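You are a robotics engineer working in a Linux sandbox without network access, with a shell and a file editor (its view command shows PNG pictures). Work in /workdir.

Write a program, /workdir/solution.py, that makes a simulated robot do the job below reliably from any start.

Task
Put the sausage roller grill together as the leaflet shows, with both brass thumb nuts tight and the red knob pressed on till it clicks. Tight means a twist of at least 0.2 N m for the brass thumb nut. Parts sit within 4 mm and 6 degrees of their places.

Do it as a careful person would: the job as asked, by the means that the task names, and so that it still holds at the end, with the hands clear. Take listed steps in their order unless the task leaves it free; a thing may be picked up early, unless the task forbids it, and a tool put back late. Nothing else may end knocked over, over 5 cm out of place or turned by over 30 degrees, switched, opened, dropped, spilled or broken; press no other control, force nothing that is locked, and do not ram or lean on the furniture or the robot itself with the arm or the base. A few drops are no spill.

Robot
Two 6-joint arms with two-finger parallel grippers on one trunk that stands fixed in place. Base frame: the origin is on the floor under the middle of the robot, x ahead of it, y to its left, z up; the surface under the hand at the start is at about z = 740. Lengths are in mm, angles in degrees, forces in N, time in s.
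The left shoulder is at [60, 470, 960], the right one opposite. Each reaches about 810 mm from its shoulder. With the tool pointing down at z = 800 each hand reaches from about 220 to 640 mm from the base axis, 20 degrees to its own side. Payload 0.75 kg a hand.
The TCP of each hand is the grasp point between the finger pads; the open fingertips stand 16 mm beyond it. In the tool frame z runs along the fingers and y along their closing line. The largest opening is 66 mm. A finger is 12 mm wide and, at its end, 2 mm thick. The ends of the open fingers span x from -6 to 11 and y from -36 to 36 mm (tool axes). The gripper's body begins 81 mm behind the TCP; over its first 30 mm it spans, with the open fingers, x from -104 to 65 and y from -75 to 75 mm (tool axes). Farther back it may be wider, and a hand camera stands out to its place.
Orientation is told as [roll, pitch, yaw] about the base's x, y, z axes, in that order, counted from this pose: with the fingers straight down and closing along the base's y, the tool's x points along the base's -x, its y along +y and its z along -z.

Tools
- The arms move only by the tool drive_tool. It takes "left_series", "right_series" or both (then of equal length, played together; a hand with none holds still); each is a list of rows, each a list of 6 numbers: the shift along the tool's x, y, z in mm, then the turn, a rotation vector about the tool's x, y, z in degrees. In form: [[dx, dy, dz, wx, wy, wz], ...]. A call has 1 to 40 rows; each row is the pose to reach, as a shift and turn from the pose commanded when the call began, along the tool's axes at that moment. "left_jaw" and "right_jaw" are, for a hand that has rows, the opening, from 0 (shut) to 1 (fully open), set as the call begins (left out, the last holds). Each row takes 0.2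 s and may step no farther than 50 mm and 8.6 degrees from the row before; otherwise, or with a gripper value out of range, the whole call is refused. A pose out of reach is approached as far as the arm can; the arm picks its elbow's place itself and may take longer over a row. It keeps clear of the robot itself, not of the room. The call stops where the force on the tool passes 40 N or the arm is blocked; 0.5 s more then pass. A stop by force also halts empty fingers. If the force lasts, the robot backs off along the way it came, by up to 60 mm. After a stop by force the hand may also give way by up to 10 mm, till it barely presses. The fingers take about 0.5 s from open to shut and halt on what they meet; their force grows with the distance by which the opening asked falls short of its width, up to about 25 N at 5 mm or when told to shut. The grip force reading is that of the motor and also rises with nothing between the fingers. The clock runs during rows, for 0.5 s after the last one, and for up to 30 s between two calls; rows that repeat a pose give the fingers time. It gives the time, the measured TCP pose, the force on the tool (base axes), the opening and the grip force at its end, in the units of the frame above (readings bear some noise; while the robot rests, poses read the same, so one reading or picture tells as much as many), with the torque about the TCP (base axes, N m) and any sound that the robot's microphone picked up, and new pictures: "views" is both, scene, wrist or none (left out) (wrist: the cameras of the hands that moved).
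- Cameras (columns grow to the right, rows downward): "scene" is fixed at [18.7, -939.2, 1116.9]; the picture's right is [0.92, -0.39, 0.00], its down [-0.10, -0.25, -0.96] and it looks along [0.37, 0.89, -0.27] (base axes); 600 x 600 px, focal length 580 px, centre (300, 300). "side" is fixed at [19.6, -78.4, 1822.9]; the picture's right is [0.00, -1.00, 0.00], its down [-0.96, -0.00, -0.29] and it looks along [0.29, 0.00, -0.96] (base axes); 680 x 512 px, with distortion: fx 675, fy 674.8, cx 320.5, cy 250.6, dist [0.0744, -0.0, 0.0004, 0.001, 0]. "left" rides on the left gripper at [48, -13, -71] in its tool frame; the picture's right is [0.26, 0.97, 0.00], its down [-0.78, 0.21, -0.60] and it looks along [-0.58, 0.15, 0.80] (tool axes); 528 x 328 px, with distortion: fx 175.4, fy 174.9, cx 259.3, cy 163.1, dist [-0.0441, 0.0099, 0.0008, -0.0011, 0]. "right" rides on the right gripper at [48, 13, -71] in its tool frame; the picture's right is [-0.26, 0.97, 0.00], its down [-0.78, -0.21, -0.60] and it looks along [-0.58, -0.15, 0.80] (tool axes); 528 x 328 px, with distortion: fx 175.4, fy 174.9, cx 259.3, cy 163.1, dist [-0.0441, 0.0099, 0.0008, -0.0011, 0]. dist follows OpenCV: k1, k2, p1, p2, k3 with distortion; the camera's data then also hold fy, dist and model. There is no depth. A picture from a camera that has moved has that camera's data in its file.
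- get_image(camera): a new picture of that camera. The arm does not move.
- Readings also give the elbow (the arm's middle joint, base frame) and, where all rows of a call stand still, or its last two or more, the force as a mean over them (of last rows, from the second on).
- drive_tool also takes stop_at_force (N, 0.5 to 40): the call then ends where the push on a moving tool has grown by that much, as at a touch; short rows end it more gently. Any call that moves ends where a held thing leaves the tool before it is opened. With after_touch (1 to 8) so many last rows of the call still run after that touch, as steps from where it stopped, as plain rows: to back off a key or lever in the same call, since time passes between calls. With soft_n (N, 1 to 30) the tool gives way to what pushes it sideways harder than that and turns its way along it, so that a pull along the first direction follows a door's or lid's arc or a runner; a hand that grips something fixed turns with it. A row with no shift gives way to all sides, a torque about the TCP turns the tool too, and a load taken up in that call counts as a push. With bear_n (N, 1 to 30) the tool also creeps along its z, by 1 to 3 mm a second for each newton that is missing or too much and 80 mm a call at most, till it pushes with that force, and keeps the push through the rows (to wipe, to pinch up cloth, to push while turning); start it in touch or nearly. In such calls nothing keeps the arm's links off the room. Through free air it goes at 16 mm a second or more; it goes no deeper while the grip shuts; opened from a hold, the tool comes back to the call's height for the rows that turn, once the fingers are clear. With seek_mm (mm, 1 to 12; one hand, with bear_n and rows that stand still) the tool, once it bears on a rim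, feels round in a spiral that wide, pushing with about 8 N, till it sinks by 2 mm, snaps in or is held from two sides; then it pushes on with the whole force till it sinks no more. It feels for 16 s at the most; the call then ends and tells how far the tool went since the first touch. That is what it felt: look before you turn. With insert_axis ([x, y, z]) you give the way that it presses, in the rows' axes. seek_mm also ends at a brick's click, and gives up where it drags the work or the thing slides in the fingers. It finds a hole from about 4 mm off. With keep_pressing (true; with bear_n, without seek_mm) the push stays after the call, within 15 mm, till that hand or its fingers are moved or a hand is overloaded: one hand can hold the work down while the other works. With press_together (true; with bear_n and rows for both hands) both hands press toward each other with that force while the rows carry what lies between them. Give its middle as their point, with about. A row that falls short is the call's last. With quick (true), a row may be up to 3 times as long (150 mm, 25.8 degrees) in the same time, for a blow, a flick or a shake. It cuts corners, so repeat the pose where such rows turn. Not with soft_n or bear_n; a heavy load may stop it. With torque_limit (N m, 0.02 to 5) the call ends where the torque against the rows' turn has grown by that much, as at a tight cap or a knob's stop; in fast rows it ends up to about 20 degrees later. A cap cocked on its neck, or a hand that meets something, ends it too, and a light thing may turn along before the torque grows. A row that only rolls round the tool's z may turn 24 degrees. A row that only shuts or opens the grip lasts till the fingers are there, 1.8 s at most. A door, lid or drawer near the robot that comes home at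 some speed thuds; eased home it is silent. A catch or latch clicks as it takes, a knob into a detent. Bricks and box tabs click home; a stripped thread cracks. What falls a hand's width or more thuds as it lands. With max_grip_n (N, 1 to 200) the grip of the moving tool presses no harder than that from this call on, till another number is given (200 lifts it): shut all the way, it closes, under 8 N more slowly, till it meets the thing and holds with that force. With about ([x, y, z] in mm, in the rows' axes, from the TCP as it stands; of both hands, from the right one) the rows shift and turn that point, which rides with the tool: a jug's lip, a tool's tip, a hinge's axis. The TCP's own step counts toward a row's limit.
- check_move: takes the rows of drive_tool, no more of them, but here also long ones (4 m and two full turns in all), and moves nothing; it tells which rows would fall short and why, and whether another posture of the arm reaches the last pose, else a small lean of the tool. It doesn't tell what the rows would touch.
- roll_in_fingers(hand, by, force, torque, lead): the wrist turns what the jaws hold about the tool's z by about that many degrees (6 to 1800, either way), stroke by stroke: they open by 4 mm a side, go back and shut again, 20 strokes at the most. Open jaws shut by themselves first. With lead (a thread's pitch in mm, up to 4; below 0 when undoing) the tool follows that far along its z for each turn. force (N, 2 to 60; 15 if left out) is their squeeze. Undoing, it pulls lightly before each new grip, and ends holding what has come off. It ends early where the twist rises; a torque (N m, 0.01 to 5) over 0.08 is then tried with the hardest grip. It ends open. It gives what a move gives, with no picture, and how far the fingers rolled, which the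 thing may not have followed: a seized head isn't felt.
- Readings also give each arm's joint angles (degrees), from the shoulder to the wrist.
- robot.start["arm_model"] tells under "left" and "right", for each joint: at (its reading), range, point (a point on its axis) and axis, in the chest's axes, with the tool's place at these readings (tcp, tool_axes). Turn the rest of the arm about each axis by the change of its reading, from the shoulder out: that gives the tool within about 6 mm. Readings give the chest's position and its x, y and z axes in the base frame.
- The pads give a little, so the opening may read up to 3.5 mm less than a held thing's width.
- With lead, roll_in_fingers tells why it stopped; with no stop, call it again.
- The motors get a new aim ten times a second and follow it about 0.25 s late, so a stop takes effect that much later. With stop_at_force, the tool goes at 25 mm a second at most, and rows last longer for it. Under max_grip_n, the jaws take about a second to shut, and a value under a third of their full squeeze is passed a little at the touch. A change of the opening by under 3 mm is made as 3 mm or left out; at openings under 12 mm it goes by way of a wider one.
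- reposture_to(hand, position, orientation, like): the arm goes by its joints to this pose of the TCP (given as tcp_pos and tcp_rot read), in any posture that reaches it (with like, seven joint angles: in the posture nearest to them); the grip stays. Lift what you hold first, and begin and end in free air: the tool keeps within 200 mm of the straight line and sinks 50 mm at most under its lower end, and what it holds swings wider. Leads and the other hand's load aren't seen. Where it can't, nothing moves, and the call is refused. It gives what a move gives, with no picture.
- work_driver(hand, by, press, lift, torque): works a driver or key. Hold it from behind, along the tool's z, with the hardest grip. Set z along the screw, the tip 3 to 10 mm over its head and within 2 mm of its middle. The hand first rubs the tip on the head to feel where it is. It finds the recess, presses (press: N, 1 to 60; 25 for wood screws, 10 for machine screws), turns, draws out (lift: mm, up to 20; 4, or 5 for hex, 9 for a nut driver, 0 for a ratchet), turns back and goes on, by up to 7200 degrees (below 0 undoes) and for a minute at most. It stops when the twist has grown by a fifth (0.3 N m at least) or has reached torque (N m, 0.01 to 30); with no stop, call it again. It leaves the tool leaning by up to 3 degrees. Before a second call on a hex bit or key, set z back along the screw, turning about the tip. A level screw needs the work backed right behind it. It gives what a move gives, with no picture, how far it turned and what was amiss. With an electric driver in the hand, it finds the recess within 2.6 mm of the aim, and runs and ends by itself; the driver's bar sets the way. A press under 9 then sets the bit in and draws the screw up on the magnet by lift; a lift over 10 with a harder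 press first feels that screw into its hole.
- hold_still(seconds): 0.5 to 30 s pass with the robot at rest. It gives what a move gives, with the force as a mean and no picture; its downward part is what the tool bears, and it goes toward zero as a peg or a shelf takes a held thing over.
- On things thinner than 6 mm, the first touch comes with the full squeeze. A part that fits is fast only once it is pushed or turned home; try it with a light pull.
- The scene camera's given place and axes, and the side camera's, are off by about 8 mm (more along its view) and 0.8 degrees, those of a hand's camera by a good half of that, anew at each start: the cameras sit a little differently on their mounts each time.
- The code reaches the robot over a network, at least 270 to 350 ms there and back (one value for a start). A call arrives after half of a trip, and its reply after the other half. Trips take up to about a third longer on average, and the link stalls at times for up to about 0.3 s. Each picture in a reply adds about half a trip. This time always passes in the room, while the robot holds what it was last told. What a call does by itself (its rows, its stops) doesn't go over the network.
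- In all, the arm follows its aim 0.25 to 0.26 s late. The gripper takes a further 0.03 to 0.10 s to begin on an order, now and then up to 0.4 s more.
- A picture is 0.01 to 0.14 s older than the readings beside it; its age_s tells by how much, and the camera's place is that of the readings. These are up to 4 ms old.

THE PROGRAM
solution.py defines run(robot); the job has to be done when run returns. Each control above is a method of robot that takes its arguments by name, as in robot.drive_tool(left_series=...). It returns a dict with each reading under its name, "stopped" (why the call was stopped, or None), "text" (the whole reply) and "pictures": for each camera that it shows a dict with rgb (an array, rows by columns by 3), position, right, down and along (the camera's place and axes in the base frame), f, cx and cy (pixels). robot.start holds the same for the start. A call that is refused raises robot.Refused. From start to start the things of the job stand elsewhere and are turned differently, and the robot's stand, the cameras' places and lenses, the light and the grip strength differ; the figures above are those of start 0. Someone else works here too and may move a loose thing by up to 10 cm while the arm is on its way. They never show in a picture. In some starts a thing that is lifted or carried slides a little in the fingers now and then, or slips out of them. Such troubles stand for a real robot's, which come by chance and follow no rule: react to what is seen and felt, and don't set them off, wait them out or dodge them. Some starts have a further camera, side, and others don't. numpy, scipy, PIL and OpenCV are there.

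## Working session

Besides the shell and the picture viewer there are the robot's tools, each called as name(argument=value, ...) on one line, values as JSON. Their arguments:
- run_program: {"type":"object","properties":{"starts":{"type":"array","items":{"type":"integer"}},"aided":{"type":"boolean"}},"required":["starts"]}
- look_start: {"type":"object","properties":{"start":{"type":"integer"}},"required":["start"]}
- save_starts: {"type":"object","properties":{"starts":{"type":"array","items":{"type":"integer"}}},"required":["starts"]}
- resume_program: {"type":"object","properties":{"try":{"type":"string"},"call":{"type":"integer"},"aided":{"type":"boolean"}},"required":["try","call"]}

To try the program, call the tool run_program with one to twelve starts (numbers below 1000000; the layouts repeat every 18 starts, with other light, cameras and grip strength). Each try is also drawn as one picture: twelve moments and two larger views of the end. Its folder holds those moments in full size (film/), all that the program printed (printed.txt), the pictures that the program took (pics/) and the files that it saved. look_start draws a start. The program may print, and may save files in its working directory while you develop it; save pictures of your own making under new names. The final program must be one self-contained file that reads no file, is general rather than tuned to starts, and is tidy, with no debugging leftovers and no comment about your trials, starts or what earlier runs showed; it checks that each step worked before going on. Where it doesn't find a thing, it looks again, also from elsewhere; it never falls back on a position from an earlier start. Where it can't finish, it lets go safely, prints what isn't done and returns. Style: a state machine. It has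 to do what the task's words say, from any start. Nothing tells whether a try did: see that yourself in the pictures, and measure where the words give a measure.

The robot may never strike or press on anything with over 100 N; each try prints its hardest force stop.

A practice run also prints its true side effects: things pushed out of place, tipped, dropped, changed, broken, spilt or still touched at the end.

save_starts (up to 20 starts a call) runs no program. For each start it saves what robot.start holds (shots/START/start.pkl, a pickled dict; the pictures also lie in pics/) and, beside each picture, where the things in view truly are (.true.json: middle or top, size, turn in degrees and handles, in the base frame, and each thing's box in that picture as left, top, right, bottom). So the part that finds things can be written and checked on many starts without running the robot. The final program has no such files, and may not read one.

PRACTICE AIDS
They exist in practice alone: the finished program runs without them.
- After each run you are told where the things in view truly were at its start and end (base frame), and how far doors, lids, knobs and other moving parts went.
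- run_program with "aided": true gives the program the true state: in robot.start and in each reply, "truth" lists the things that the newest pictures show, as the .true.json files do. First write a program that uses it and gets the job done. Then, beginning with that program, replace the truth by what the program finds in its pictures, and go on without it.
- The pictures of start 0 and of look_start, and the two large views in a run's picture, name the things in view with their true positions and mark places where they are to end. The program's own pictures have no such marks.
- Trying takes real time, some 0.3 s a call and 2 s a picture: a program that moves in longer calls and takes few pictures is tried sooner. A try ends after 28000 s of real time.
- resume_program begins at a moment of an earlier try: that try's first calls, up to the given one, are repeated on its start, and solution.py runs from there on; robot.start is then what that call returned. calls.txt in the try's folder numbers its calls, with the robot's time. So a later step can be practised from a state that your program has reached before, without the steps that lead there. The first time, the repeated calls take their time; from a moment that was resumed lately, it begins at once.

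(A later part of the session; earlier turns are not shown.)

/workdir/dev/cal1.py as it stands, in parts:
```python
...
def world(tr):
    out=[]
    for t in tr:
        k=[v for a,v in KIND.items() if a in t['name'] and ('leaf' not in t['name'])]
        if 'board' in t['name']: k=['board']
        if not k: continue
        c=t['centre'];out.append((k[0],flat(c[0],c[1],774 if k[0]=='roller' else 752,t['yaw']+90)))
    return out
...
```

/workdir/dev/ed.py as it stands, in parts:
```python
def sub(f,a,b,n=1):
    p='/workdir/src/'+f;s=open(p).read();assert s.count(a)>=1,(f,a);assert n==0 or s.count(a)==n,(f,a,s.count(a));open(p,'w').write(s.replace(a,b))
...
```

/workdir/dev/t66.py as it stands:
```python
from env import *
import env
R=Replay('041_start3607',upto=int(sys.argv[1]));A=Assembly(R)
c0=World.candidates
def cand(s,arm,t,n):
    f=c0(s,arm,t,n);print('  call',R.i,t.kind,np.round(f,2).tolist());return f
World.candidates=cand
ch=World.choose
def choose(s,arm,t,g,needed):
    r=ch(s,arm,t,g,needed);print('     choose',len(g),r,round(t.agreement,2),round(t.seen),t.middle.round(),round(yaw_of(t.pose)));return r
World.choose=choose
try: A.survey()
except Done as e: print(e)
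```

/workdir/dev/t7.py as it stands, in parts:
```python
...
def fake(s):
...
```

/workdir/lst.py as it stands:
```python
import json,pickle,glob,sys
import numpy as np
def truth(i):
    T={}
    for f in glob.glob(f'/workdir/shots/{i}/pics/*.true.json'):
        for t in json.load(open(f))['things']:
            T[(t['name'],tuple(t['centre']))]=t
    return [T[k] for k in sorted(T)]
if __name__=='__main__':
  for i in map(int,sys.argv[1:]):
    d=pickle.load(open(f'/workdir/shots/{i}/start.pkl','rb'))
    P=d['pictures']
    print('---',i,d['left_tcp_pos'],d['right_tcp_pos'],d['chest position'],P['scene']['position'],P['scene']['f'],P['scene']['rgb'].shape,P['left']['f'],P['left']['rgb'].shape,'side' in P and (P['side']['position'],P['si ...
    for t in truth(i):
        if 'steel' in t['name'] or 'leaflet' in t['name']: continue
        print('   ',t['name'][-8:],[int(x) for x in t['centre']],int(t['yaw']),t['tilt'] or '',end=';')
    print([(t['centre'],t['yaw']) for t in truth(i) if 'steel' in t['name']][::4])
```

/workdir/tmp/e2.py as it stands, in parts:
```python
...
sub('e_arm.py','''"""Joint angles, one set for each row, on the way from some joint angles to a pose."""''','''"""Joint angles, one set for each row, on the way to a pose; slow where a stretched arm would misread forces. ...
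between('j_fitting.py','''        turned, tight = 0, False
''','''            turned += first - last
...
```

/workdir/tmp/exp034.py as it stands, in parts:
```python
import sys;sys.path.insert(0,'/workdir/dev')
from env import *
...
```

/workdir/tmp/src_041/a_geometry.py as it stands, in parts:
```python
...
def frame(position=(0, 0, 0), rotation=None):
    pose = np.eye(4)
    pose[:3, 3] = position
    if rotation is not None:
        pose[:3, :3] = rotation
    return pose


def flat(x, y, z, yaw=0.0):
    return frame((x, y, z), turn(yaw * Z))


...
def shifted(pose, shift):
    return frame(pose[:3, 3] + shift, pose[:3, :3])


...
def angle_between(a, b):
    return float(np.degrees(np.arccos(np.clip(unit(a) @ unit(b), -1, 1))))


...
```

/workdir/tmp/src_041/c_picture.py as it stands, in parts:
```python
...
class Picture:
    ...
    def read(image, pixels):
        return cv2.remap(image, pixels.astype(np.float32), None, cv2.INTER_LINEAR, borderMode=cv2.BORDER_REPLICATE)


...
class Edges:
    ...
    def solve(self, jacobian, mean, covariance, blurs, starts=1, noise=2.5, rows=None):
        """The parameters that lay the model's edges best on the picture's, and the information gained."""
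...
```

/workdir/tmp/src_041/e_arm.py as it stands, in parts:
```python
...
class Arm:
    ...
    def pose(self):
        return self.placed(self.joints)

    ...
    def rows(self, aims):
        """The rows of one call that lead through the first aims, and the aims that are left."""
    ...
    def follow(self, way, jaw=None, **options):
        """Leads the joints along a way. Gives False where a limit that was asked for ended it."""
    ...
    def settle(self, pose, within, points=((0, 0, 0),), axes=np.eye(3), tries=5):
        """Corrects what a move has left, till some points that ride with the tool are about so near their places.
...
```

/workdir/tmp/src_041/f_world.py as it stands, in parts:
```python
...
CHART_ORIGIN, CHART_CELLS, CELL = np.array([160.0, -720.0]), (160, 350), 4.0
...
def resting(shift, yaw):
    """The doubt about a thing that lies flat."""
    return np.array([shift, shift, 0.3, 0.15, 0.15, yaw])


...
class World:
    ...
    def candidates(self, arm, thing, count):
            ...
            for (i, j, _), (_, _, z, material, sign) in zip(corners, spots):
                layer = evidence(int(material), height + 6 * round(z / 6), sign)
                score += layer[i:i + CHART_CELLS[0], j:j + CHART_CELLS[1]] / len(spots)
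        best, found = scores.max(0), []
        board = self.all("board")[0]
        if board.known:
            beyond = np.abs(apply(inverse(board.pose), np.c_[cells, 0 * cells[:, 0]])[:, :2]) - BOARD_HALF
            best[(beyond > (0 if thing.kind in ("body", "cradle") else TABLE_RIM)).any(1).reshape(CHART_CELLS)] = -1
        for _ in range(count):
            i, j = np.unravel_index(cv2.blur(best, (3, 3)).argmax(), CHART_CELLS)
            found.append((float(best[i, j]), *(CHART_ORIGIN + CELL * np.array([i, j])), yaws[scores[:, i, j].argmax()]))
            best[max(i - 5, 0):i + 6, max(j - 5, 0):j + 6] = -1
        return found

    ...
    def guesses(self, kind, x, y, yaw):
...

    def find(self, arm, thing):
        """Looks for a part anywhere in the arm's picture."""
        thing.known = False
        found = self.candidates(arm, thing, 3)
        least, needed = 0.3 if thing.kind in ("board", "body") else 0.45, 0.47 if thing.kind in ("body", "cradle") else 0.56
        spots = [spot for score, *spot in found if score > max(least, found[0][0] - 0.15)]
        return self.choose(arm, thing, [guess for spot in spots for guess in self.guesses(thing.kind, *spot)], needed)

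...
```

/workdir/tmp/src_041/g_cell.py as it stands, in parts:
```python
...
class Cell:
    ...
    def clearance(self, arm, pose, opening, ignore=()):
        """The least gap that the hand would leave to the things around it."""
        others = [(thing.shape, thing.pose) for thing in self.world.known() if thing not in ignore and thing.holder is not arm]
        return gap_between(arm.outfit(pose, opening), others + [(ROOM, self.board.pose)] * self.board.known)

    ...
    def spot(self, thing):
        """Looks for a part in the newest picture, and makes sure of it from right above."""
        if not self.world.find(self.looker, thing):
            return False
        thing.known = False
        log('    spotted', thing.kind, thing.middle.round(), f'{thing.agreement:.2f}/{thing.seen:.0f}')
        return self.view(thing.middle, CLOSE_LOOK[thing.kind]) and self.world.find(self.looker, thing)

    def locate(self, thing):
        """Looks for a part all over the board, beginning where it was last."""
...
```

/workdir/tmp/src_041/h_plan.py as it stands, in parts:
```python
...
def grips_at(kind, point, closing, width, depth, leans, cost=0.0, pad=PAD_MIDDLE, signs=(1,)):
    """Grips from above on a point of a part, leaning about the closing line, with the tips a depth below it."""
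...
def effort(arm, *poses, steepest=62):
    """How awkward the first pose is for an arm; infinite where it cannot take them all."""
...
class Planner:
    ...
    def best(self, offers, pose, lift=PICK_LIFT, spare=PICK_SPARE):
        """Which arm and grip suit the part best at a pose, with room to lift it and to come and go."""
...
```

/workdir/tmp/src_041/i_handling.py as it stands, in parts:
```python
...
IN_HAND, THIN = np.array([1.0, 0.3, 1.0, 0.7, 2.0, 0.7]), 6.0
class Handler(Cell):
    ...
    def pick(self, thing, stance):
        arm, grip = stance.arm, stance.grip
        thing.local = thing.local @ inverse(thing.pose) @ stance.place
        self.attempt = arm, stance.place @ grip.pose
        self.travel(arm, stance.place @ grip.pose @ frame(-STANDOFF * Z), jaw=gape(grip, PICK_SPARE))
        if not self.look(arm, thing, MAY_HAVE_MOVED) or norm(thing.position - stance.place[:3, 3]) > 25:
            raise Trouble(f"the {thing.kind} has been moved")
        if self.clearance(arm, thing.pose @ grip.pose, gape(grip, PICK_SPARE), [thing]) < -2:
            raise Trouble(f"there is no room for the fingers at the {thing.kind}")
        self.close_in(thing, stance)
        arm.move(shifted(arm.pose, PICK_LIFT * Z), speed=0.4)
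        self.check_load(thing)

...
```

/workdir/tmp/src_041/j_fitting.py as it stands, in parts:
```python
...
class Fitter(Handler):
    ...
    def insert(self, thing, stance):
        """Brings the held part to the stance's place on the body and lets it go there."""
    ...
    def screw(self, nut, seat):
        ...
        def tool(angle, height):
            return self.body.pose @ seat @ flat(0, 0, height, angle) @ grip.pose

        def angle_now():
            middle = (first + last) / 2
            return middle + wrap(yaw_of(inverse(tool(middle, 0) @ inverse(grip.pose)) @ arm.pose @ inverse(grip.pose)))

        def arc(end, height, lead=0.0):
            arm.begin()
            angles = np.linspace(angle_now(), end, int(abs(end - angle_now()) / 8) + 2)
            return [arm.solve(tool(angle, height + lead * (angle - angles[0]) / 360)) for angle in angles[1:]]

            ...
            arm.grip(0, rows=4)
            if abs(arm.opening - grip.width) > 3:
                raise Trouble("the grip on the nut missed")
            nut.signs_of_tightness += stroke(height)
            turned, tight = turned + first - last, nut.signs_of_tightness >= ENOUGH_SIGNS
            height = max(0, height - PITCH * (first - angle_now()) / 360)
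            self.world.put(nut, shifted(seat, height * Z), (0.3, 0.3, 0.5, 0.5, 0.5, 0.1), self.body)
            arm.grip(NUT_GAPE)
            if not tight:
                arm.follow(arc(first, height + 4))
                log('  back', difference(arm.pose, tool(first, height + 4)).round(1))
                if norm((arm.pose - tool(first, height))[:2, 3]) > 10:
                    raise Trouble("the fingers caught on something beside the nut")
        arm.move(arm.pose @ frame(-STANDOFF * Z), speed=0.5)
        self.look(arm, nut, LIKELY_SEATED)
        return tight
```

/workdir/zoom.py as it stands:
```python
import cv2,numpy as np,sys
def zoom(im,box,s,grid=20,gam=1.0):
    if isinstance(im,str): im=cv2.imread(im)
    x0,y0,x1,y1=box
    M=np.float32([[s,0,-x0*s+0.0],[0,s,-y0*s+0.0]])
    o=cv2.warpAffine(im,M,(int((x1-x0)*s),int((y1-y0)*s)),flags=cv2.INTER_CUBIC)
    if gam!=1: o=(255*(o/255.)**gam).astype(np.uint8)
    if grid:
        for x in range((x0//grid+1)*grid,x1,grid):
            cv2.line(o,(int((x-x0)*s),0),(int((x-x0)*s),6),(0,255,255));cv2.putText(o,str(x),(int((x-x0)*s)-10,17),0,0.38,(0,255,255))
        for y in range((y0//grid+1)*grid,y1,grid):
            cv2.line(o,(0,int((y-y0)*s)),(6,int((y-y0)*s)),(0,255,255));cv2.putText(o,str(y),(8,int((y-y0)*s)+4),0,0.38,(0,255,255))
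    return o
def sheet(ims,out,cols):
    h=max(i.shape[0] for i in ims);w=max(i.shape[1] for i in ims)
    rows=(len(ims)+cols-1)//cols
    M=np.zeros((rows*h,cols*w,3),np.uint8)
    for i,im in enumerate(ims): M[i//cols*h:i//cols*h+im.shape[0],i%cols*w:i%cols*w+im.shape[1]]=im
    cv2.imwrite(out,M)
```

```bash
cd /workdir; export OMP_NUM_THREADS=1 OPENBLAS_NUM_THREADS=1; cat > tmp/e1.py <<'E'
import sys;sys.path.insert(0,'/workdir/dev')
from ed import *
sub('f_world.py','''        for _ in range(count):
            i, j = np.unravel_index(cv2.blur(best, (3, 3)).argmax(), CHART_CELLS)
            found.append((float(best[i, j]), *(CHART_ORIGIN + CELL * np.array([i, j])), yaws[scores[:, i, j].argmax()]))
            best[max(i - 5, 0):i + 6, max(j - 5, 0):j + 6] = -1
''','''        apart = 14 if thing.kind == "body" else 5
        for _ in range(count):
            i, j = np.unravel_index(cv2.blur(best, (3, 3)).argmax(), CHART_CELLS)
            found.append((float(best[i, j]), *(CHART_ORIGIN + CELL * np.array([i, j])), yaws[scores[:, i, j].argmax()]))
            best[max(i - apart, 0):i + apart + 1, max(j - apart, 0):j + apart + 1] = -1
''')
sub('f_world.py','''    def find(self, arm, thing):
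        """Looks for a part anywhere in the arm's picture."""''','''    def find(self, arm, thing, *hints):
        """Looks for a part anywhere in the arm's picture, and at some poses that are hinted at."""''')
sub('f_world.py','''        return self.choose(arm, thing, [guess for spot in spots for guess in self.guesses(thing.kind, *spot)], needed)''',
'''        guesses = [guess for spot in spots for guess in self.guesses(thing.kind, *spot)]
        return self.choose(arm, thing, guesses + [(hint, resting(4, 2)) for hint in hints], needed)''')
sub('g_cell.py','''and self.world.find(self.looker, thing)

    def locate''','''and self.world.find(self.looker, thing, thing.pose)

    def locate''')
E
python tmp/e1.py; cd dev; python t66.py 16; cd ..; for r in runs/041_*; do echo $r $(grep -A12 "== fasten the knob" $r/log.txt | grep "poke\|pressed" | cut -c1-60 | tr '\n' ' '); done; grep -v "track\|ODD" runs/041_start3970/log.txt | sed -n 18,75p | cut -c1-170
```

```text
  call 3 board [[0.47, 492.0, -72.0, 4.0], [0.4, 500.0, -44.0, 4.0], [0.37, 796.0, -344.0, -90.0]]
     choose 3 True 0.68 184 [504. -44. 746.] 4
  call 6 cradle [[0.88, 504.0, 220.0, 3.0], [0.89, 448.0, 216.0, 3.0], [0.77, 448.0, 188.0, 3.0]]
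     choose 3 True 0.66 162 [504. 221. 764.] 2
  call 8 cradle [[0.86, 508.0, 216.0, 1.07], [0.79, 564.0, 220.0, 1.07], [0.71, 508.0, 188.0, 4.07]]
     choose 3 True 0.75 290 [509. 216. 764.] 1
  call 10 body [[0.5, 512.0, -228.0, 0.0], [0.49, 536.0, -300.0, -12.0], [0.45, 484.0, -72.0, 0.0]]
     choose 72 True 0.56 270 [522. -60. 820.] 1
12 get_image
runs/041_start2174 poke right 23.99999999999999 [ 1.53 0. 41.7 ] pressed [ 0.2 -0.9 -1.8 1.7 1.7 -1.3] ['snap']
runs/041_start2351 poke right 23.99999999999999 [ 1.53 0. 41.7 ] pressed [-0.7 -1. -2.1 0.8 1.1 -0.6] ['snap']
runs/041_start2530 poke left 48.0 [-10.55 -4. 35.69] pressed [-1.3 1.9 -3. -1.2 2.4 1.1] ['snap']
runs/041_start2718 poke right 0.0 [ 4. 0. 39.5] pressed [ 0.1 -0.1 -1.4 0.4 0.1 0.1] ['snap']
runs/041_start2886 poke right 0.0 [ 4. 0. 39.5] pressed [ 0.6 -0.4 -1.8 -0. 0.2 0.2] ['snap']
runs/041_start3076 poke right 0.0 [-0. -4. 39.5] pressed [-0.3 -0.1 -1.4 0.2 -0.1 0.1] ['snap']
runs/041_start3242 poke right 0.0 [ 4. 0. 39.5] pressed [-0.3 -0.3 -1.3 0.2 -0.2 0. ] ['snap']
runs/041_start3423 poke right 0.0 [ 4. 0. 39.5] pressed [-0.1 -0.4 -1. -0.2 -0.3 0.8] ['snap']
runs/041_start3607
runs/041_start3794 poke right 23.99999999999999 [ 1.53 0. 41.7 ] pressed [-1.7 -1.7 -1.6 1.5 1.5 -1.4] ['snap']
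runs/041_start3970 poke left 48.0 [-10.55 -4. 35.69] pressed [-1.8 2. -2.2 -1.2 2.5 1.6] ['snap']
runs/041_start4152 poke right 0.0 [ 4. 0. 39.5] pressed [ 0. -0.6 -1.2 -0.1 0. -0.2] ['snap']
    spotted nut [380.   3. 760.] 0.78/12
  located nut [381.   3. 760.] 0 0 0.82/41
== choose the pan 69.5 call 28
checkpoint thepan call 28
== fetch the pan 69.5 call 28
plan [('r', 5, [-105.0, 4.0, 20.0]), ('r', 5, [-105.0, 4.0, 20.0])]
      settle [-0.5  1.  -0.6 -0.   0.   0.2] [-2.   0.   6.3] 
      settle [ 0.   0.8 -0.6 -0.  -0.1  0.3] [ 5.1  2.  -4.5] 
  gripped pan 26.4 [ 0.1  0.8 -0.6 -0.  -0.1  0.3]
      settle [ 0.4  0.8  0.7  0.5 -0.6 -0.3] [ 0.4 -0.3  3.6] 
      settle [ 0.6  0.8  0.3  0.3 -0.2 -0.5] [-16.1  -2.9   3.5] 
== fetch the pan 119.9 call 45
plan [('r', 5, [93.0, -2.0, 20.0]), ('r', 5, [93.0, -2.0, 20.0])]
      settle [-0.5  0.   2.1  0.2 -0.1  0.1] [ 0.8 -0.6  5.9] 
      settle [ 0.8  0.6  1.7  0.3 -0.3 -0.7] [-9.2 -3.2 13.1] blocked
  gripped pan 2.4 [-0.8 -0.6  1.7 -0.3  0.3 -0.7]
stopped: stopped in row 3 (right hand): the held thing left the tool; the commanded pose is now the measured one
TROUBLE in fetch: stopped in row 3 (right hand): the held thing left the tool; the commanded pose is now the measured one
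checkpoint trouble54 call 54
== recover the pan 144.2 call 54
    spotted pan [ 531. -358.  761.] 0.69/101
== fetch the pan 160.5 call 63
plan [('r', 0, [93.0, 3.0, 19.0]), ('r', 0, [93.0, 3.0, 19.0])]
      settle [-0.7  0.2  1.8  0.  -0.2 -0.1] [-2.6 -2.1 10.6] blocked
  gripped pan 2.4 [ 0.7 -0.2  1.8 -0.   0.2 -0.1]
stopped: stopped in row 3 (right hand): the held thing left the tool; the commanded pose is now the measured one
TROUBLE in fetch: stopped in row 3 (right hand): the held thing left the tool; the commanded pose is now the measured one
checkpoint trouble70 call 70
== recover the pan 175.6 call 70
    spotted pan [ 527. -357.  761.] 0.67/103
== fetch the pan 192.7 call 79
plan [('r', 5, [93.0, -2.0, 20.0]), ('r', 5, [93.0, -2.0, 20.0])]
      settle [ 0.5  1.   1.3  0.1 -0.2 -0.1] [-2.4 -2.1  7.4] 
      settle [ 0.8  1.1  1.2  0.1 -0.2 -0.3] [-1.8 -0.6  9.4] 
      settle [ 0.8  1.   1.2  0.2 -0.2 -0.4] [ 0.8 -0.9 11. ] blocked
  gripped pan 2.4 [-0.8 -1.   1.2 -0.2  0.2 -0.4]
== fit the pan 208.9 call 89
      settle [-0.1 -1.5  1.2  0.1 -0.  -0.6] [1.  1.1 1.4] 
      settle [-0.7 -1.6 -3.  -0.2  0.3 -0.4] [-9.5 -8.3 -2.1] 
      settle [ 1.5 -0.5  0.6 -0.1 -0.3  0.2] [-2.4 -2.3 -5.7] 
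  steer [[-1.4, -0.0, 0.8], [-1.4, 0.4, 0.3], [-1.7, 0.4, 0.9], [-1.7, -0.0, 1.4]] 0.76/54
  lowered [[0.2, 1.0, -11.8], [0.2, 0.4, -11.6], [0.7, 0.4, -9.8], [0.7, 1.0, -10.0]] [ 1.9 -0.2  0.3]
  down [[-0.2, -0.6, 37.6], [-0.2, -0.2, 37.9], [-0.6, -0.2, 38.1], [-0.6, -0.6, 37.7]] [0.  0.2 0.9]
  down [[-0.3, 1.7, 22.8], [-0.3, 0.4, 22.3], [0.7, 0.4, 22.0], [0.7, 1.7, 22.6]] [-0.1 -0.2  1.6]
  down [[2.0, -0.6, 2.7], [2.0, 1.1, 4.2], [0.6, 1.1, 4.9], [0.6, -0.6, 3.4]] [-4.4 -3.6 -0.4]
  down [[-0.9, 0.8, 0.1], [-0.9, -0.1, -0.1], [-0.2, -0.1, -0.3], [-0.2, 0.8, -0.2]] [-2.8 -2.1 -0.2]
  released True [[-2.7, -1.3, -0.2], [-2.7, -2.1, 0.0], [-2.0, -2.1, 0.0], [-2.0, -1.3, -0.2]]
checkpoint thepanin call 104
== fasten the pan 237.5 call 104
poke right 0.0 [80. -4. 24.]
      settle [ 0.4  0.1 -0.1  0.2 -0.2 -0.4] [2.1 1.3 2.5] 
  pushed 7 44.624753060820694 47.028278819327035 [12.2 10.4 -2.4]
    push [-5.9  1.   0. ] [3.3 0.1 0.3 5.5 1.2 0.1] q [-0.8 -0.   0.   3.5  0.6 -0.4] [12.6 -4.   4.8]
    let off [ 0.3  0.  -0.2  0.3  0.1 -0.5] [ 4.3  3.9 -3.2]
  pushed 7 44.624753060820694 44.49362159086318
== check the pan 252.8 call 112
  checked [-0.8 -2.  -0.1]
== choose roller 1 252.8 call 112
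```

```bash
cd /workdir; export OMP_NUM_THREADS=1 OPENBLAS_NUM_THREADS=1; cat > tmp/e1.py <<'E'
import sys;sys.path.insert(0,'/workdir/dev')
from ed import *
sub('i_handling.py','''PICK_LIFT * Z), speed=0.4)''','''PICK_LIFT * Z), speed=0.15 if arm.gripped < THIN else 0.4)''')
E
python tmp/e1.py; cat dev/t60.py; cut -c1-60 tmp/t60.txt | head -3; awk '{s=$1" "$2" "$3" "$4; for(i=5;i<=NF;i++) if($i ~ /NONE|^kn/) s=s" "$i; print s}' tmp/t60.txt | cut -c1-150; python - <<'E'
from lst import truth
for s in range(18):
    t=truth(s);b=[x for x in t if 'body' in x['name']][0];d=[x for x in t if 'board' in x['name']][0]
    print(s,d['centre'][:2],b['centre'][:2],b['yaw'],end=' | ')
E
```

```text
# planner on made-up layouts: body turned and shifted.  usage: t60.py base:yaw[:dx:dy] ...
from t7 import *
import env
env.log=lambda *a:None
def case(s,yaw,dx,dy):
    C=fake(s);W=C.world;b=C.board.position
    W.put(C.body,flat(b[0]+dx,b[1]+dy,752,yaw),np.ones(6))
    near=[t for t in W.things if t.kind not in('board','body') and gap_between([(t.shape,t.pose)],[(C.body.shape,C.body.pose)])<1]
    for t in near:
        if t.kind in('nut','knob'): W.put(t,next(Planner(C,t).free_spots([C.right])),np.ones(6))
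    B=C.body.pose;out=f'{s}:{yaw}:{dx}:{dy} {"".join(t.kind[0].upper() for t in near)}';t0=time.time()
    slots=sorted(SLOTS,key=lambda x:-x*np.sign(B[:2,0]@(1,.5)))
    jobs=[(W.all('pan')[0],[(0,(-2.5,32.5,46)),(1.5,(-11,32.5,46)),(2.5,(-43,32.5,46))],70,6)]+[(r,[(0,(x,32.5,83.5))],42,4) for r,x in zip(W.all('roller'),slots)]+[(b,[(0,(0,y,108))],32,8) for b,y in zip(W.all('bar'),WALLS)]+[(b,[(0,(-90,y,126))],14,8) for b,y in zip(W.all('nut'),WALLS)]+[(W.all('knob')[0],[(0,(-45.3,-95,63)),(2,(-45.3,-95,69))],18,7)]
    for t,gs,lift,spare in jobs:
        P=Planner(C,t)
        try:
            out+=f' {t.kind[:2]}:'
            for _ in range(3):
                pl=P.plan([(c,B@frame(g)) for c,g in gs],lift,spare,3+8*_);out+='>'.join(map(desc,pl[-1:]))
                if pl[-1]: break
                W.put(t,pl[1].place,np.ones(6))
            if t.kind in('pan','knob'): out+=f'{(inverse(B)@pl[-1].place)[(0,2)[t.kind=="knob"],3]:+.0f}w{pl[-1].grip.width:.0f}'
        except (Trouble,TypeError,AttributeError): out+="NONE"
        g=gs[0][1]
        if t.kind in POKES: st=P.best(P.offers(POKES[t.kind]),B@frame(g),10);out+='!'+(desc(st) if st.arm else 'NONE')
        if t.kind=='nut':
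            g=(*g[:2],118.5)
            try: a,gr,hi,lo=P.strokes(B@frame(g));out+=f'@{a.name[0]}{angle_between(gr.pose[:3,2],-Z):.0f}/{hi-lo:.0f}'
            except Trouble: out+='@NONE'
        W.put(t,B@frame(g),np.ones(6))
    print(out,round(time.time()-t0),flush=True)
if __name__=='__main__':
    for a in sys.argv[1:]: case(*(list(map(int,a.split(':')))+[10,0])[:4])
9:-64:18:1  pa:.l5-43w26!l6 ro:l22 ro:r36 ro:r36 ro:r36 ro:r
16:-11:-13:5  pa:r0-2w26!r0 ro:r22 ro:r22 ro:r10 ro:r10 ro:l
15:174:-17:13  pa:r10-2w26!r0 ro:r31 ro:r10 ro:r10 ro:l36 ro
9:-64:18:1 pa:.l5-43w26!l6 ro:l22 ro:r36 kn:r10+63w35!r12
16:-11:-13:5 pa:r0-2w26!r0 ro:r22 ro:r22 kn:r0+63w35!r0
15:174:-17:13 pa:r10-2w26!r0 ro:r31 ro:r10 kn:.l25+63w35!l30
5:-22:-5:23 pa:r10-2w26!r6 ro:l31 ro:l22 kn:r0+63w35!r0
17:81:-7:8 N pa:r5-3w26!r0 ro:l0 kn:NONE!l24
16:52:18:8 pa:r0-3w26!r0 ro:r28 ro:r22 kn:r5+63w35!r6
9:61:-8:7 pa:r0-2w26!r0 ro:l20 ro:l22 kn:r50+63w35!r24
1:14:3:16 pa:r5-3w26!r0 ro:l36 ro:l36 kn:r0+63w35!r0
16:67:-20:16 N pa:r0-3w26!r0 ro:r22 kn:r0+63w35!r6
16:28:-19:-5 P pa:r0-2w26!r0 ro:r22 kn:r0+63w35!r0
15:-12:-17:18 pa:r0-2w26!r0 ro:r30 ro:l36 kn:r0+63w35!r0
5:-92:18:6 pa:r0-43w2!l6 ro:l22 ro:r20 kn:r0+63w35!r0
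15:93:-1:11 pa:r0-2w26!r0 ro:l22 ro:r10 kn:r10+69w35!r12
9:151:-14:9 pa:.r15-43w2!l12 ro:r20 ro:l41 kn:.l35+63w35!l30
17:108:15:22 pa:r15-43w26!r12 ro:l0 ro:l10 kn:.l45+63w35!l24
16:135:20:6 pa:r10-2w26!r12 ro:r20 ro:r22 kn:NONE!r30
1:-170:-12:6 pa:.r0-43w2!r0 ro:r28 ro:r22 kn:.l35+63w35!l24
9:24:23:-2 pa:r10-3w26!r6 ro:l36 ro:l36 kn:r20+63w35!r12
1:117:-8:15 pa:r5-2w26!r6 ro:r10 ro:l41 kn:NONE!r30
17:155:5:18 pa:l0-43w2!l0 ro:l22 ro:l20 kn:.l20+63w35!l12
16:-178:-10:19 pa:.r0-43w2!r0 ro:r22 ro:r22 kn:.l40+63w35!r24
17:12:9:9 pa:r20-43w26!l0 ro:l14 ro:l10 kn:r10+63w35!r12
5:82:24:-7 pa:r0-2w26!r0 ro:l14 ro:r10 kn:r5+63w35!r12
17:-42:15:3 pa:l0-2w26!l0 ro:l30 ro:l20 kn:r10+63w35!l0
9:-160:19:19 pa:l30-43w2!r12 ro:l44 ro:l36 kn:.l15+63w35!l18
15:-53:5:4 pa:r10-2w26!l12 ro:r30 ro:r14 kn:r0+63w35!r0
17:127:-5:19 pa:r15-43w26!l0 ro:l20 ro:l10 kn:.l30+63w35!l18
1:167:3:13 pa:.r10-43w2!r6 ro:r22 ro:r22 kn:.l35+63w35!l36
16:94:-6:23 pa:r0-2w26!r0 ro:r20 ro:r28 kn:r15+69w35!r18
15:-100:0:22 pa:r0-43w2!r0 ro:l36 ro:r20 kn:r0+63w35!r6
1:132:-19:15 pa:r10-2w26!r12 ro:r10 ro:r14 kn:.l50+69w35!l48
9:-4:19:1 pa:r20-43w26!l6 ro:l44 ro:l36 kn:r5+63w35!r6
1:-110:21:17 pa:.r25-43w2!r12 ro:l36 ro:r36 nu:r60@NONE kn:r30+63w35!l12
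16:165:25:16 pa:.r0-43w2!r0 ro:r22 ro:r28 kn:NONE!r36
5:172:16:20 pa:r0-43w2!r0 ro:r10 ro:l36 kn:.l15+63w35!l18
16:-55:5:3 pa:r10-2w26!r12 ro:r20 ro:r22 kn:r0+63w35!r0
15:9:19:4 pa:r0-2w26!r0 ro:r31 ro:r20 kn:r0+63w35!r0
1:-60:11:16 pa:.l10-43w26!l12 ro:r30 ro:r36 kn:r5+63w35!r6
9:102:3:0 pa:r10-3w26!r6 ro:l14 ro:r28 kn:NONE!NONE
1:87:-11:7 N pa:r0-2w26!r0 ro:l22 kn:NONE!r24
17:34:-3:4 pa:r0-43w26!l0 ro:l0 ro:l10 kn:r20+63w35!r12
16:-125:25:-1 pa:.r5-43w2!r0 ro:r28 ro:r36 kn:r15+63w35!r12
17:-14:20:-4 pa:r30-43w26!l0 ro:l22 ro:l20 kn:r5+63w35!r6
15:74:-15:24 pa:r0-2w26!r0 ro:l22 ro:r10 kn:r5+63w35!r6
17:-79:14:1 pa:l0-3w26!l0 ro:l0 ro:l22 kn:r25+63w35!l0
17:-180:18:12 pa:l5-43w2!l0 ro:l28 ro:l22 kn:.l0+63w35!l0
9:-45:-20:12 pa:r30-43w26!l0 ro:l40 ro:l30 kn:r5+63w35!r6
9:131:-18:6 pa:r10-3w26!l6 ro:r20 ro:l40 kn:.l45+63w35!l42
9:-94:-19:7 N pa:.l10-43w26!l12 ro:l22 nu:NONE@l50/84 kn:r20+63w35!l0
15:-131:18:18 pa:r0-43w2!r0 ro:r36 ro:r22 kn:r25+63w35!l18
17:-94:-17:13 N pa:l0-2w26!l0 ro:l0 kn:.l5+63w35!l0
5:33:0:24 pa:r0-2w26!r0 ro:l14 ro:l14 kn:r0+63w35!r0
5:-77:-13:-5 pa:l5-2w26!l0 ro:l14 ro:r10 kn:r0+63w35!r0
17:-146:-19:6 pa:l10-43w2!l6 ro:l14 ro:l14 kn:.l0+63w35!l0
16:-108:6:10 pa:.r0-43w2!r0 ro:r28 ro:r22 kn:r0+63w35!r6
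15:53:-15:0 pa:r0-2w26!r0 ro:l30 ro:l31 kn:r0+63w35!r0
5:103:15:2 pa:r0-2w26!r0 ro:l10 ro:r10 kn:r12+69w35!r18
1:-82:-9:13 pa:.r20-43w2!l12 ro:l28 ro:r28 ba:NONE kn:r5+63w35!r6
1:-30:13:7 pa:r25-43w26!l6 ro:r31 ro:l50 kn:r0+63w35!r0
16:-67:20:-3 pa:r25-43w26!r12 ro:r20 ro:r22 ba:NONE kn:r0+63w35!r0
15:139:15:19 pa:r5-2w26!r6 ro:r30 ro:r10 kn:.l50+69w35!r30
1:-143:13:4 pa:.r0-43w2!r0 ro:r41 ro:r31 kn:.l20+63w35!l18
1:32:-19:20 pa:r0-3w26!r0 ro:l30 ro:l28 kn:r0+63w35!r6
9:54:-5:5 pa:r0-2w26!r0 ro:l20 ro:l22 kn:r40+63w35!r18
5:-121:24:21 pa:r0-43w2!r0 ro:l28 ro:l31 kn:r25+63w35!l0
15:-89:15:18 pa:r5-43w2!r0 ro:l36 ro:r22 kn:r0+63w35!r0
5:-162:-8:22 pa:r0-43w2!r0 ro:l31 ro:l28 kn:.l10+63w35!l0
5:126:7:18 pa:r0-2w26!r0 ro:l40 ro:l30 kn:.l45+63w35!r24
15:-154:-6:6 pa:r5-43w2!r0 ro:r31 ro:r10 kn:.l20+63w35!l18
5:-42:-16:2 P pa:r10-2w26!l0 ro:l40 kn:r0+63w35!r0
9:-136:-11:14 pa:NONE!r6 ro:l31 ro:l36 kn:.l25+63w35!l6
5:8:18:-2 pa:r0-3w26!r0 ro:l28 ro:l28 kn:r0+63w35!r0
0 [410.0, -60.0] [412.0, -67.0] 167.0 | 1 [510.0, -60.0] [520.0, -61.0] -90.0 | 2 [460.0, -110.0] [470.0, -111.0] -90.0 | 3 [456.0, -62.0] [466.0, -63.0] -91.0 | 4 [451.0, -111.0] [461.0, -111.0] -90.0 | 5 [410.0, -60.0] [420.0, -61.0] -90.0 | 6 [460.0, -60.0] [468.0, -72.0] -90.0 | 7 [510.0, -60.0] [520.0, -61.0] -90.0 | 8 [458.0, -99.0] [468.0, -99.0] -90.0 | 9 [510.0, -10.0] [520.0, -11.0] -90.0 | 10 [509.0, -111.0] [533.0, -95.0] 80.0 | 11 [460.0, -60.0] [438.0, -54.0] 26.0 | 12 [403.0, -61.0] [413.0, -61.0] -89.0 | 13 [442.0, -91.0] [452.0, -92.0] -91.0 | 14 [460.0, -110.0] [478.0, -78.0] 11.0 | 15 [460.0, -110.0] [470.0, -111.0] -90.0 | 16 [510.0, -160.0] [534.0, -161.0] -93.0 | 17 [447.0, 63.0] [457.0, 62.0] -91.0 | 
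```

```bash
cd /workdir; export OMP_NUM_THREADS=1 OPENBLAS_NUM_THREADS=1; cat > dev/t67.py <<'E'
# which constraint binds for the knob? usage: t67.py base:yaw:dx:dy...
from t7 import *
import env
env.log=lambda *a:None
def full(s,yaw,dx,dy):
    C=fake(s);W=C.world;b=C.board.position
    W.put(C.body,flat(b[0]+dx,b[1]+dy,752,yaw),np.ones(6));B=C.body.pose
    for t,g in [(W.all('pan')[0],(-1,32.5,46))]+[(r,(x,32.5,83.5)) for r,x in zip(W.all('roller'),SLOTS)]+[(t,(0,y,108)) for t,y in zip(W.all('bar'),WALLS)]+[(t,(-90,y,118.5)) for t,y in zip(W.all('nut'),WALLS)]: W.put(t,B@frame(g),np.ones(6))
    return C
if __name__=='__main__':
  for a in sys.argv[1:]:
    C=full(*map(int,a.split(':')));K=C.world.all('knob')[0];goal=C.body.pose@frame((-45.1,-94.5,69));rows=[]
    grips=[*grips_at("knob", 15 * Z, Y, 35, 8, range(-80, 81, 5), pad=1),*grips_at("knob", 18.5 * Z, Y, 35, 3.5, range(-60, 61, 5), 1.5, pad=2)]
    for arm in C.arms:
        for g in grips:
            for sy in SYMMETRIES['knob']:
                T=goal@sy@g.pose
                if effort(arm,T,shifted(T,14*Z),shifted(T,-20*T[:3,2]),steepest=85)<np.inf:
                    rows.append((round(C.clearance(arm,T,42,[K]),1),arm.name[0],round(angle_between(T[:3,2],-Z)),g.cost,round(arm.solve(T)[2]),round(effort(arm,T,shifted(T,18*Z),shifted(T,-45*T[:3,2])),1)))
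    print(a,goal[:2,3].round(),len(rows),[tuple(map(str,r)) for r in sorted(rows,reverse=True)[:3]],flush=True)
E
cd dev; timeout 550 python t67.py 17:81:-7:8 16:135:20:6 1:117:-8:15 16:165:25:16 9:102:3:0 1:87:-11:7 | tr -d "'"
```

```text
17:81:-7:8 [526.  12.] 718 [(-3.1, l, 20, 1.5, -65, 8.4), (-4.1, l, 20, 1.5, -62, 7.7), (-4.5, l, 20, 1.5, -63, 6.9)]
16:135:20:6 [ 629. -119.] 326 [(-5.0, r, 25, 1.5, -60, 5.7), (-5.8, r, 25, 1.5, -66, 9.9), (-6.0, r, 35, 1.5, -55, 5.2)]
1:117:-8:15 [607. -42.] 268 [(-6.3, r, 35, 1.5, -59, 6.5), (-6.4, r, 30, 1.5, -69, 13.6), (-6.8, r, 35, 1.5, -56, 5.9)]
16:165:25:16 [603. -64.] 301 [(13.8, l, 60, 1.5, -54, 13.5), (13.8, l, 60, 1.5, -56, 13.5), (9.8, l, 55, 1.5, -60, 14.1)]
9:102:3:0 [615. -34.] 212 [(-6.3, r, 35, 1.5, -61, 7.8), (-6.8, r, 35, 1.5, -64, 9.9), (-6.9, r, 50, 1.5, -37, 7.5)]
1:87:-11:7 [ 591. -103.] 441 [(-2.3, r, 20, 1.5, -59, 4.8), (-3.1, r, 20, 1.5, -63, 7.1), (-4.4, r, 20, 1.5, -56, 4.5)]
```

```bash
cd /workdir; export OMP_NUM_THREADS=1 OPENBLAS_NUM_THREADS=1; cat > dev/scan.py <<'E'
import sys,glob,re,numpy as np
for f in sorted(glob.glob(f'/workdir/runs/{sys.argv[1]}*/log.txt')):
    L=open(f).read().split('\n');out=[];cur=None;cnt={};back=[];tw=[];slip=[]
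    for l in L:
        if l.startswith('== '): cur=' '.join(l.split()[1:4 if l.split()[3][0] in '12345' and len(l.split()[3])==1 or l.split()[2]=='the' else 3])
        for k in('lowered','confirmed','blocked'):
            if k in l: cnt[cur,k]=cnt.get((cur,k),0)+1
        if l.startswith('  back'): back.append([float(x) for x in re.findall(r'-?\d+\.\d*',l)][:3])
        if l.startswith('  stroke') and 'True' in l:
            v=[float(x) for x in re.findall(r'-?\d+\.\d*',l.split('[')[1])];slip.append(round(np.hypot(*v[:2])))
        if l.startswith('    tighten'): tw.append(float(l.split()[-2]))
    odd=[f'{c}:{k}{n}' for (c,k),n in cnt.items() if k!='lowered' or n>(2 if 'bar' in c or 'pan' in c else 1)]
    b=np.array(back) if back else np.zeros((1,3))
    print(f.split('/')[-2][9:],'|',', '.join(odd),'| back xy',np.hypot(b[:,0],b[:,1]).max().round(1),'z',b[:,2].min(),b[:,2].max(),'| slip',slip,'| tw',tw)
E
python dev/scan.py 041
```

```text
2174 | fetch bar 1:blocked1, fit the knob:lowered2 | back xy 2.7 z -8.8 5.3 | slip [1, 0, 1, 2] | tw [0.22, 0.19, 0.09, 0.11, 0.19, 0.32, 0.4]
2351 |  | back xy 5.1 z -9.8 5.8 | slip [1, 1, 0, 0] | tw [0.27, 0.26, 0.44]
2530 | fetch the pan:blocked1, fetch bar 1:blocked1 | back xy 4.5 z -5.2 4.2 | slip [1, 1, 1, 1, 2, 2] | tw []
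2718 | fetch the pan:blocked1, fit bar 2:confirmed1 | back xy 3.6 z -5.9 6.9 | slip [1, 1, 1, 1] | tw [0.26, 0.31, 0.38]
2886 |  | back xy 2.8 z -0.3 6.6 | slip [0, 2] | tw [0.13, 0.05, 0.12, 0.26, 0.33, 0.35, 0.46, 0.25, 0.27, 0.37]
3076 | fasten the knob:blocked1 | back xy 4.0 z -5.7 6.4 | slip [1, 1, 1, 2] | tw [0.26, 0.29, 0.32, 0.38]
3242 | fetch nut 1:blocked1 | back xy 2.8 z -2.7 5.3 | slip [0, 0] | tw [0.15, 0.26, 0.28, 0.34, 0.24, 0.3, 0.34, 0.32]
3423 | fetch bar 2:blocked1, fit nut 1:lowered3, fit nut 1:blocked3, fasten the knob:blocked1 | back xy 2.6 z -2.8 7.2 | slip [1, 0] | tw [0.31, 0.37, 0.3, 0.37]
3607 |  | back xy 0.0 z 0.0 0.0 | slip [] | tw []
3794 | fetch the pan:blocked1 | back xy 4.0 z -10.0 6.6 | slip [0, 0, 1, 2] | tw [0.21, 0.26, 0.32, 0.41]
3970 | fetch the pan:blocked3, fetch bar 1:blocked1 | back xy 6.2 z -5.1 4.7 | slip [1, 1, 1, 0, 2, 4] | tw []
4152 |  | back xy 2.6 z 2.6 6.7 | slip [1, 0] | tw [0.26, 0.33, 0.4, 0.19, 0.11, 0.08, 0.2, 0.28, 0.36]
```

```bash
cd /workdir; for r in 3794 2351 3076; do grep "^strokes\|  back" runs/041_start$r/log.txt | awk '/strokes/{printf "\n%s: ", $0} /back/{gsub(/[\[\]]/," "); printf "%s ", $4}'; done; echo; n=$(grep -n "== fit nut 1" runs/041_start3423/log.txt | head -1 | cut -d: -f1); tail -n +$n runs/041_start3423/log.txt | head -50 | cut -c1-130
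```

```text
strokes right 14.999999999999996 -15.0 -123.0: -1.1 1.1 -0.8 -1.7 1.3 0.4 -1.4 -1.2 2. -0. -1.3 0.1 -1. 0.3 0.5 1.7 4.3 -1.5 -1.5 -2.2 0.2 0.6 -2.4 -1.8 -10. 
strokes right 0.0 108.0 -222.0: 4.7 4.9 6.5 6.6 5.6 5.6 
strokes right 19.999999999999993 -24.0 -132.0: -0.8 -1.1 -1.1 -0.4 1.7 -1. 1.2 -0.4 -0.3 1.1 0.8 -1.6 0.1 -0. -1.1 0.7 -1.3 -0.1 -1. 2.3 -9.8 
strokes right 0.0 90.0 -240.0: 5.8 5. 3.7 3.9 4. 4.9 
strokes right 0.0 198.0 -126.0: 4.5 6.4 4.3 5.8 4.3 6.3 
strokes right 9.999999999999975 -252.0 -360.0: 1.1 -0.5 0.1 -0.2 0.1 0.1 -1.3 -0.9 -0.8 -1.1 0.3 -0.8 0.8 0.4 1.3 -0.8 -1.3 -2.2 -0.2 -0.9 1.5 -5.7 
== fit nut 1 605.0 call 313
      track nut 0 0 0.38/52 -1.5 [-0.6 -0.  -0.3 -0.   0.3  0. ]
      track nut 1 0 0.42/48 0.8 [-0.9 -0.  -0.1 -0.   0.2  0. ]
      settle [ 1.5  1.1 -2.   0.4  0.1 -0. ] [ 1.2 -2.2  3.2] 
      settle [-0.5  0.8 -3.5  0.4  0.4  0.4] [  7.  -11.   -2.9] 
      settle [-0.6  0.3 -1.3  0.1  0.3  0.2] [ 3.4 -4.  -5.4] 
      track nut 0 0 0.39/51 -0.3 [-0.1 -0.   0.  -0.   0.1  0. ]
      track nut 1 0 0.41/52 0.3 [-0.6 -0.   0.9 -0.1 -0.1  0.1]
  steer [[-0.5, -0.1, -0.0]] 0.48/71
      track nut 0 0 0.36/52 -2.0 [ 0.1 -0.  -0.1 -0.1  0.   0.1]
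      track nut 1 0 0.36/51 -1.9 [-0.1  0.   0.1 -0.1 -0.   0. ]
  lowered [[2.7, -0.7, 0.2]] [-5.3  7.2  3.6]
      track nut 0 0 0.41/50 0.0 [-0.4 -0.  -0.   0.   1.5 -0. ]
      track nut 1 0 0.40/50 -0.0 [-0.8 -0.   0.7 -0.   2.1  0. ]
  lowered [[3.6, -4.1, -0.0]] [ 1.1 -2.4  9.3]
      settle [-0.9 -0.7 -7.7  0.5 -0.2 -0.1] [ 10.8 -18.5  -3.6] 
      settle [-1.   0.1 -7.7  0.3  0.1  0.2] [ 10.8 -20.5  -7.9] blocked
      track nut 0 0 0.39/52 -1.9 [-0.2 -0.   0.4 -0.  -2.6  0. ]
      track nut 1 0 0.42/53 0.9 [-0.6 -0.   0.9 -0.  -4.   0. ]
  steer [[-0.8, -0.3, -8.0]] 0.47/59
      settle [-1.1  0.4 -8.4 -2.2 -0.6  0.2] [ 10.8 -20.5  -7.9] blocked
      track nut 0 0 0.43/53 1.5 [-0.1 -0.   0.1  0.  -1.1 -0. ]
      track nut 1 0 0.42/52 1.1 [-0.5 -0.   0.5  0.  -1.8 -0. ]
  steer [[-0.7, -0.5, -8.0]] 0.47/64
      settle [-1.1  0.5 -8.5 -3.3 -0.9  0.2] [ 10.8 -20.5  -7.9] blocked
      track nut 0 0 0.42/53 0.8 [-0.1 -0.   0.1  0.  -0.4 -0. ]
      track nut 1 0 0.43/51 1.7 [-0.3 -0.   0.3  0.  -0.7 -0. ]
  steer [[-0.7, -0.7, -7.9]] 0.46/63
      track nut 0 0 0.40/53 -1.0 [-0.1 -0.  -0.   0.  -2.7 -0. ]
      track nut 1 0 0.42/54 0.8 [-0.3 -0.   0.1  0.  -4.2 -0. ]
  lowered [[-0.9, 0.4, -3.3]] [-1.2 -0.1 -0.3]
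  down [[-0.6, 0.2, -0.2]] [-6.1  8.9 -0.4]
      track nut 0 0 0.59/40 7.5 [-0.2 -0.  -0.5 -0.  -0.1  0. ]
      track nut 1 0 0.60/39 7.7 [-0.5 -0.2 -0.6 -0.5  0.1 -0. ]
  released True [[-0.2, -0.0, -0.5]]
checkpoint nut1in call 335
== fasten nut 1 648.4 call 335
strokes right 0.0 216.0 -114.0
      track nut 0 0 0.70/41 12.6 [ 0.   0.  -0.1  0.  -0.   0. ]
      track nut 1 0 0.72/42 13.5 [-0.5 -0.2 -1.7  0.  -0.2  0. ]
      track nut 0 0 0.76/52 18.6 [-0.1  0.1  0.1 -0.  -0.2 -0. ]
      settle [ 2.8  1.5  1.4  0.2 -0.  -0.2] [2.  1.6 2.4] 
      settle [ 1.2 -0.2 -0.3 -0.   0.1  0. ] [ 8.4  9.5 -0.2] 
      settle [-0.1  0.  -0.2 -0.1  0.2  0.2] [ 6.8  7.4 -1.1] 
  at [-0.1  0.  -0.2 -0.1  0.2  0.2]
  stroke h 5.9 0.76 w 25.7 to -114 [-0.  -0.2 -1.1] [2.6 2.8 5.7] [-0.08  0.08  0.03] False False
  back [ 2.2  0.1  5.   0.3 -0.5 -0.2]
      track nut 0 0 0.73/51 16.4 [-0.1  0.   0.  -0.  -0.1 -0. ]
      settle [ 2.2  0.3  9.   0.3 -0.4 -0.1] [ 4.2  4.  -0.6] 
      settle [-0.1 -0.5 -2.  -0.9  0.6  0. ] [0.6 0.6 2.1] 
```

```bash
cd /workdir; export OMP_NUM_THREADS=1 OPENBLAS_NUM_THREADS=1; cat > tmp/e1.py <<'E'
import sys;sys.path.insert(0,'/workdir/dev')
from ed import *
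sub('j_fitting.py','''            if not tight:
                arm.follow(arc(first, height + 4))
''','''            if not tight:
                if nut.signs_of_tightness:
                    arm.settle(tool(angle_now(), height + 4), within=(3, 3, 2.5), tries=3)
                arm.follow(arc(first, height + 4))
''')
E
python tmp/e1.py; rm -rf tmp/src_042; cp -r src tmp/src_042; sh stub.sh; python -c "print([s%18 for s in (3607,5401,5584,5765,5948,6129,6313,6495,6677,6840,7030,7216)])"
```

```text
[7, 1, 4, 5, 8, 9, 13, 15, 17, 0, 10, 16]
```

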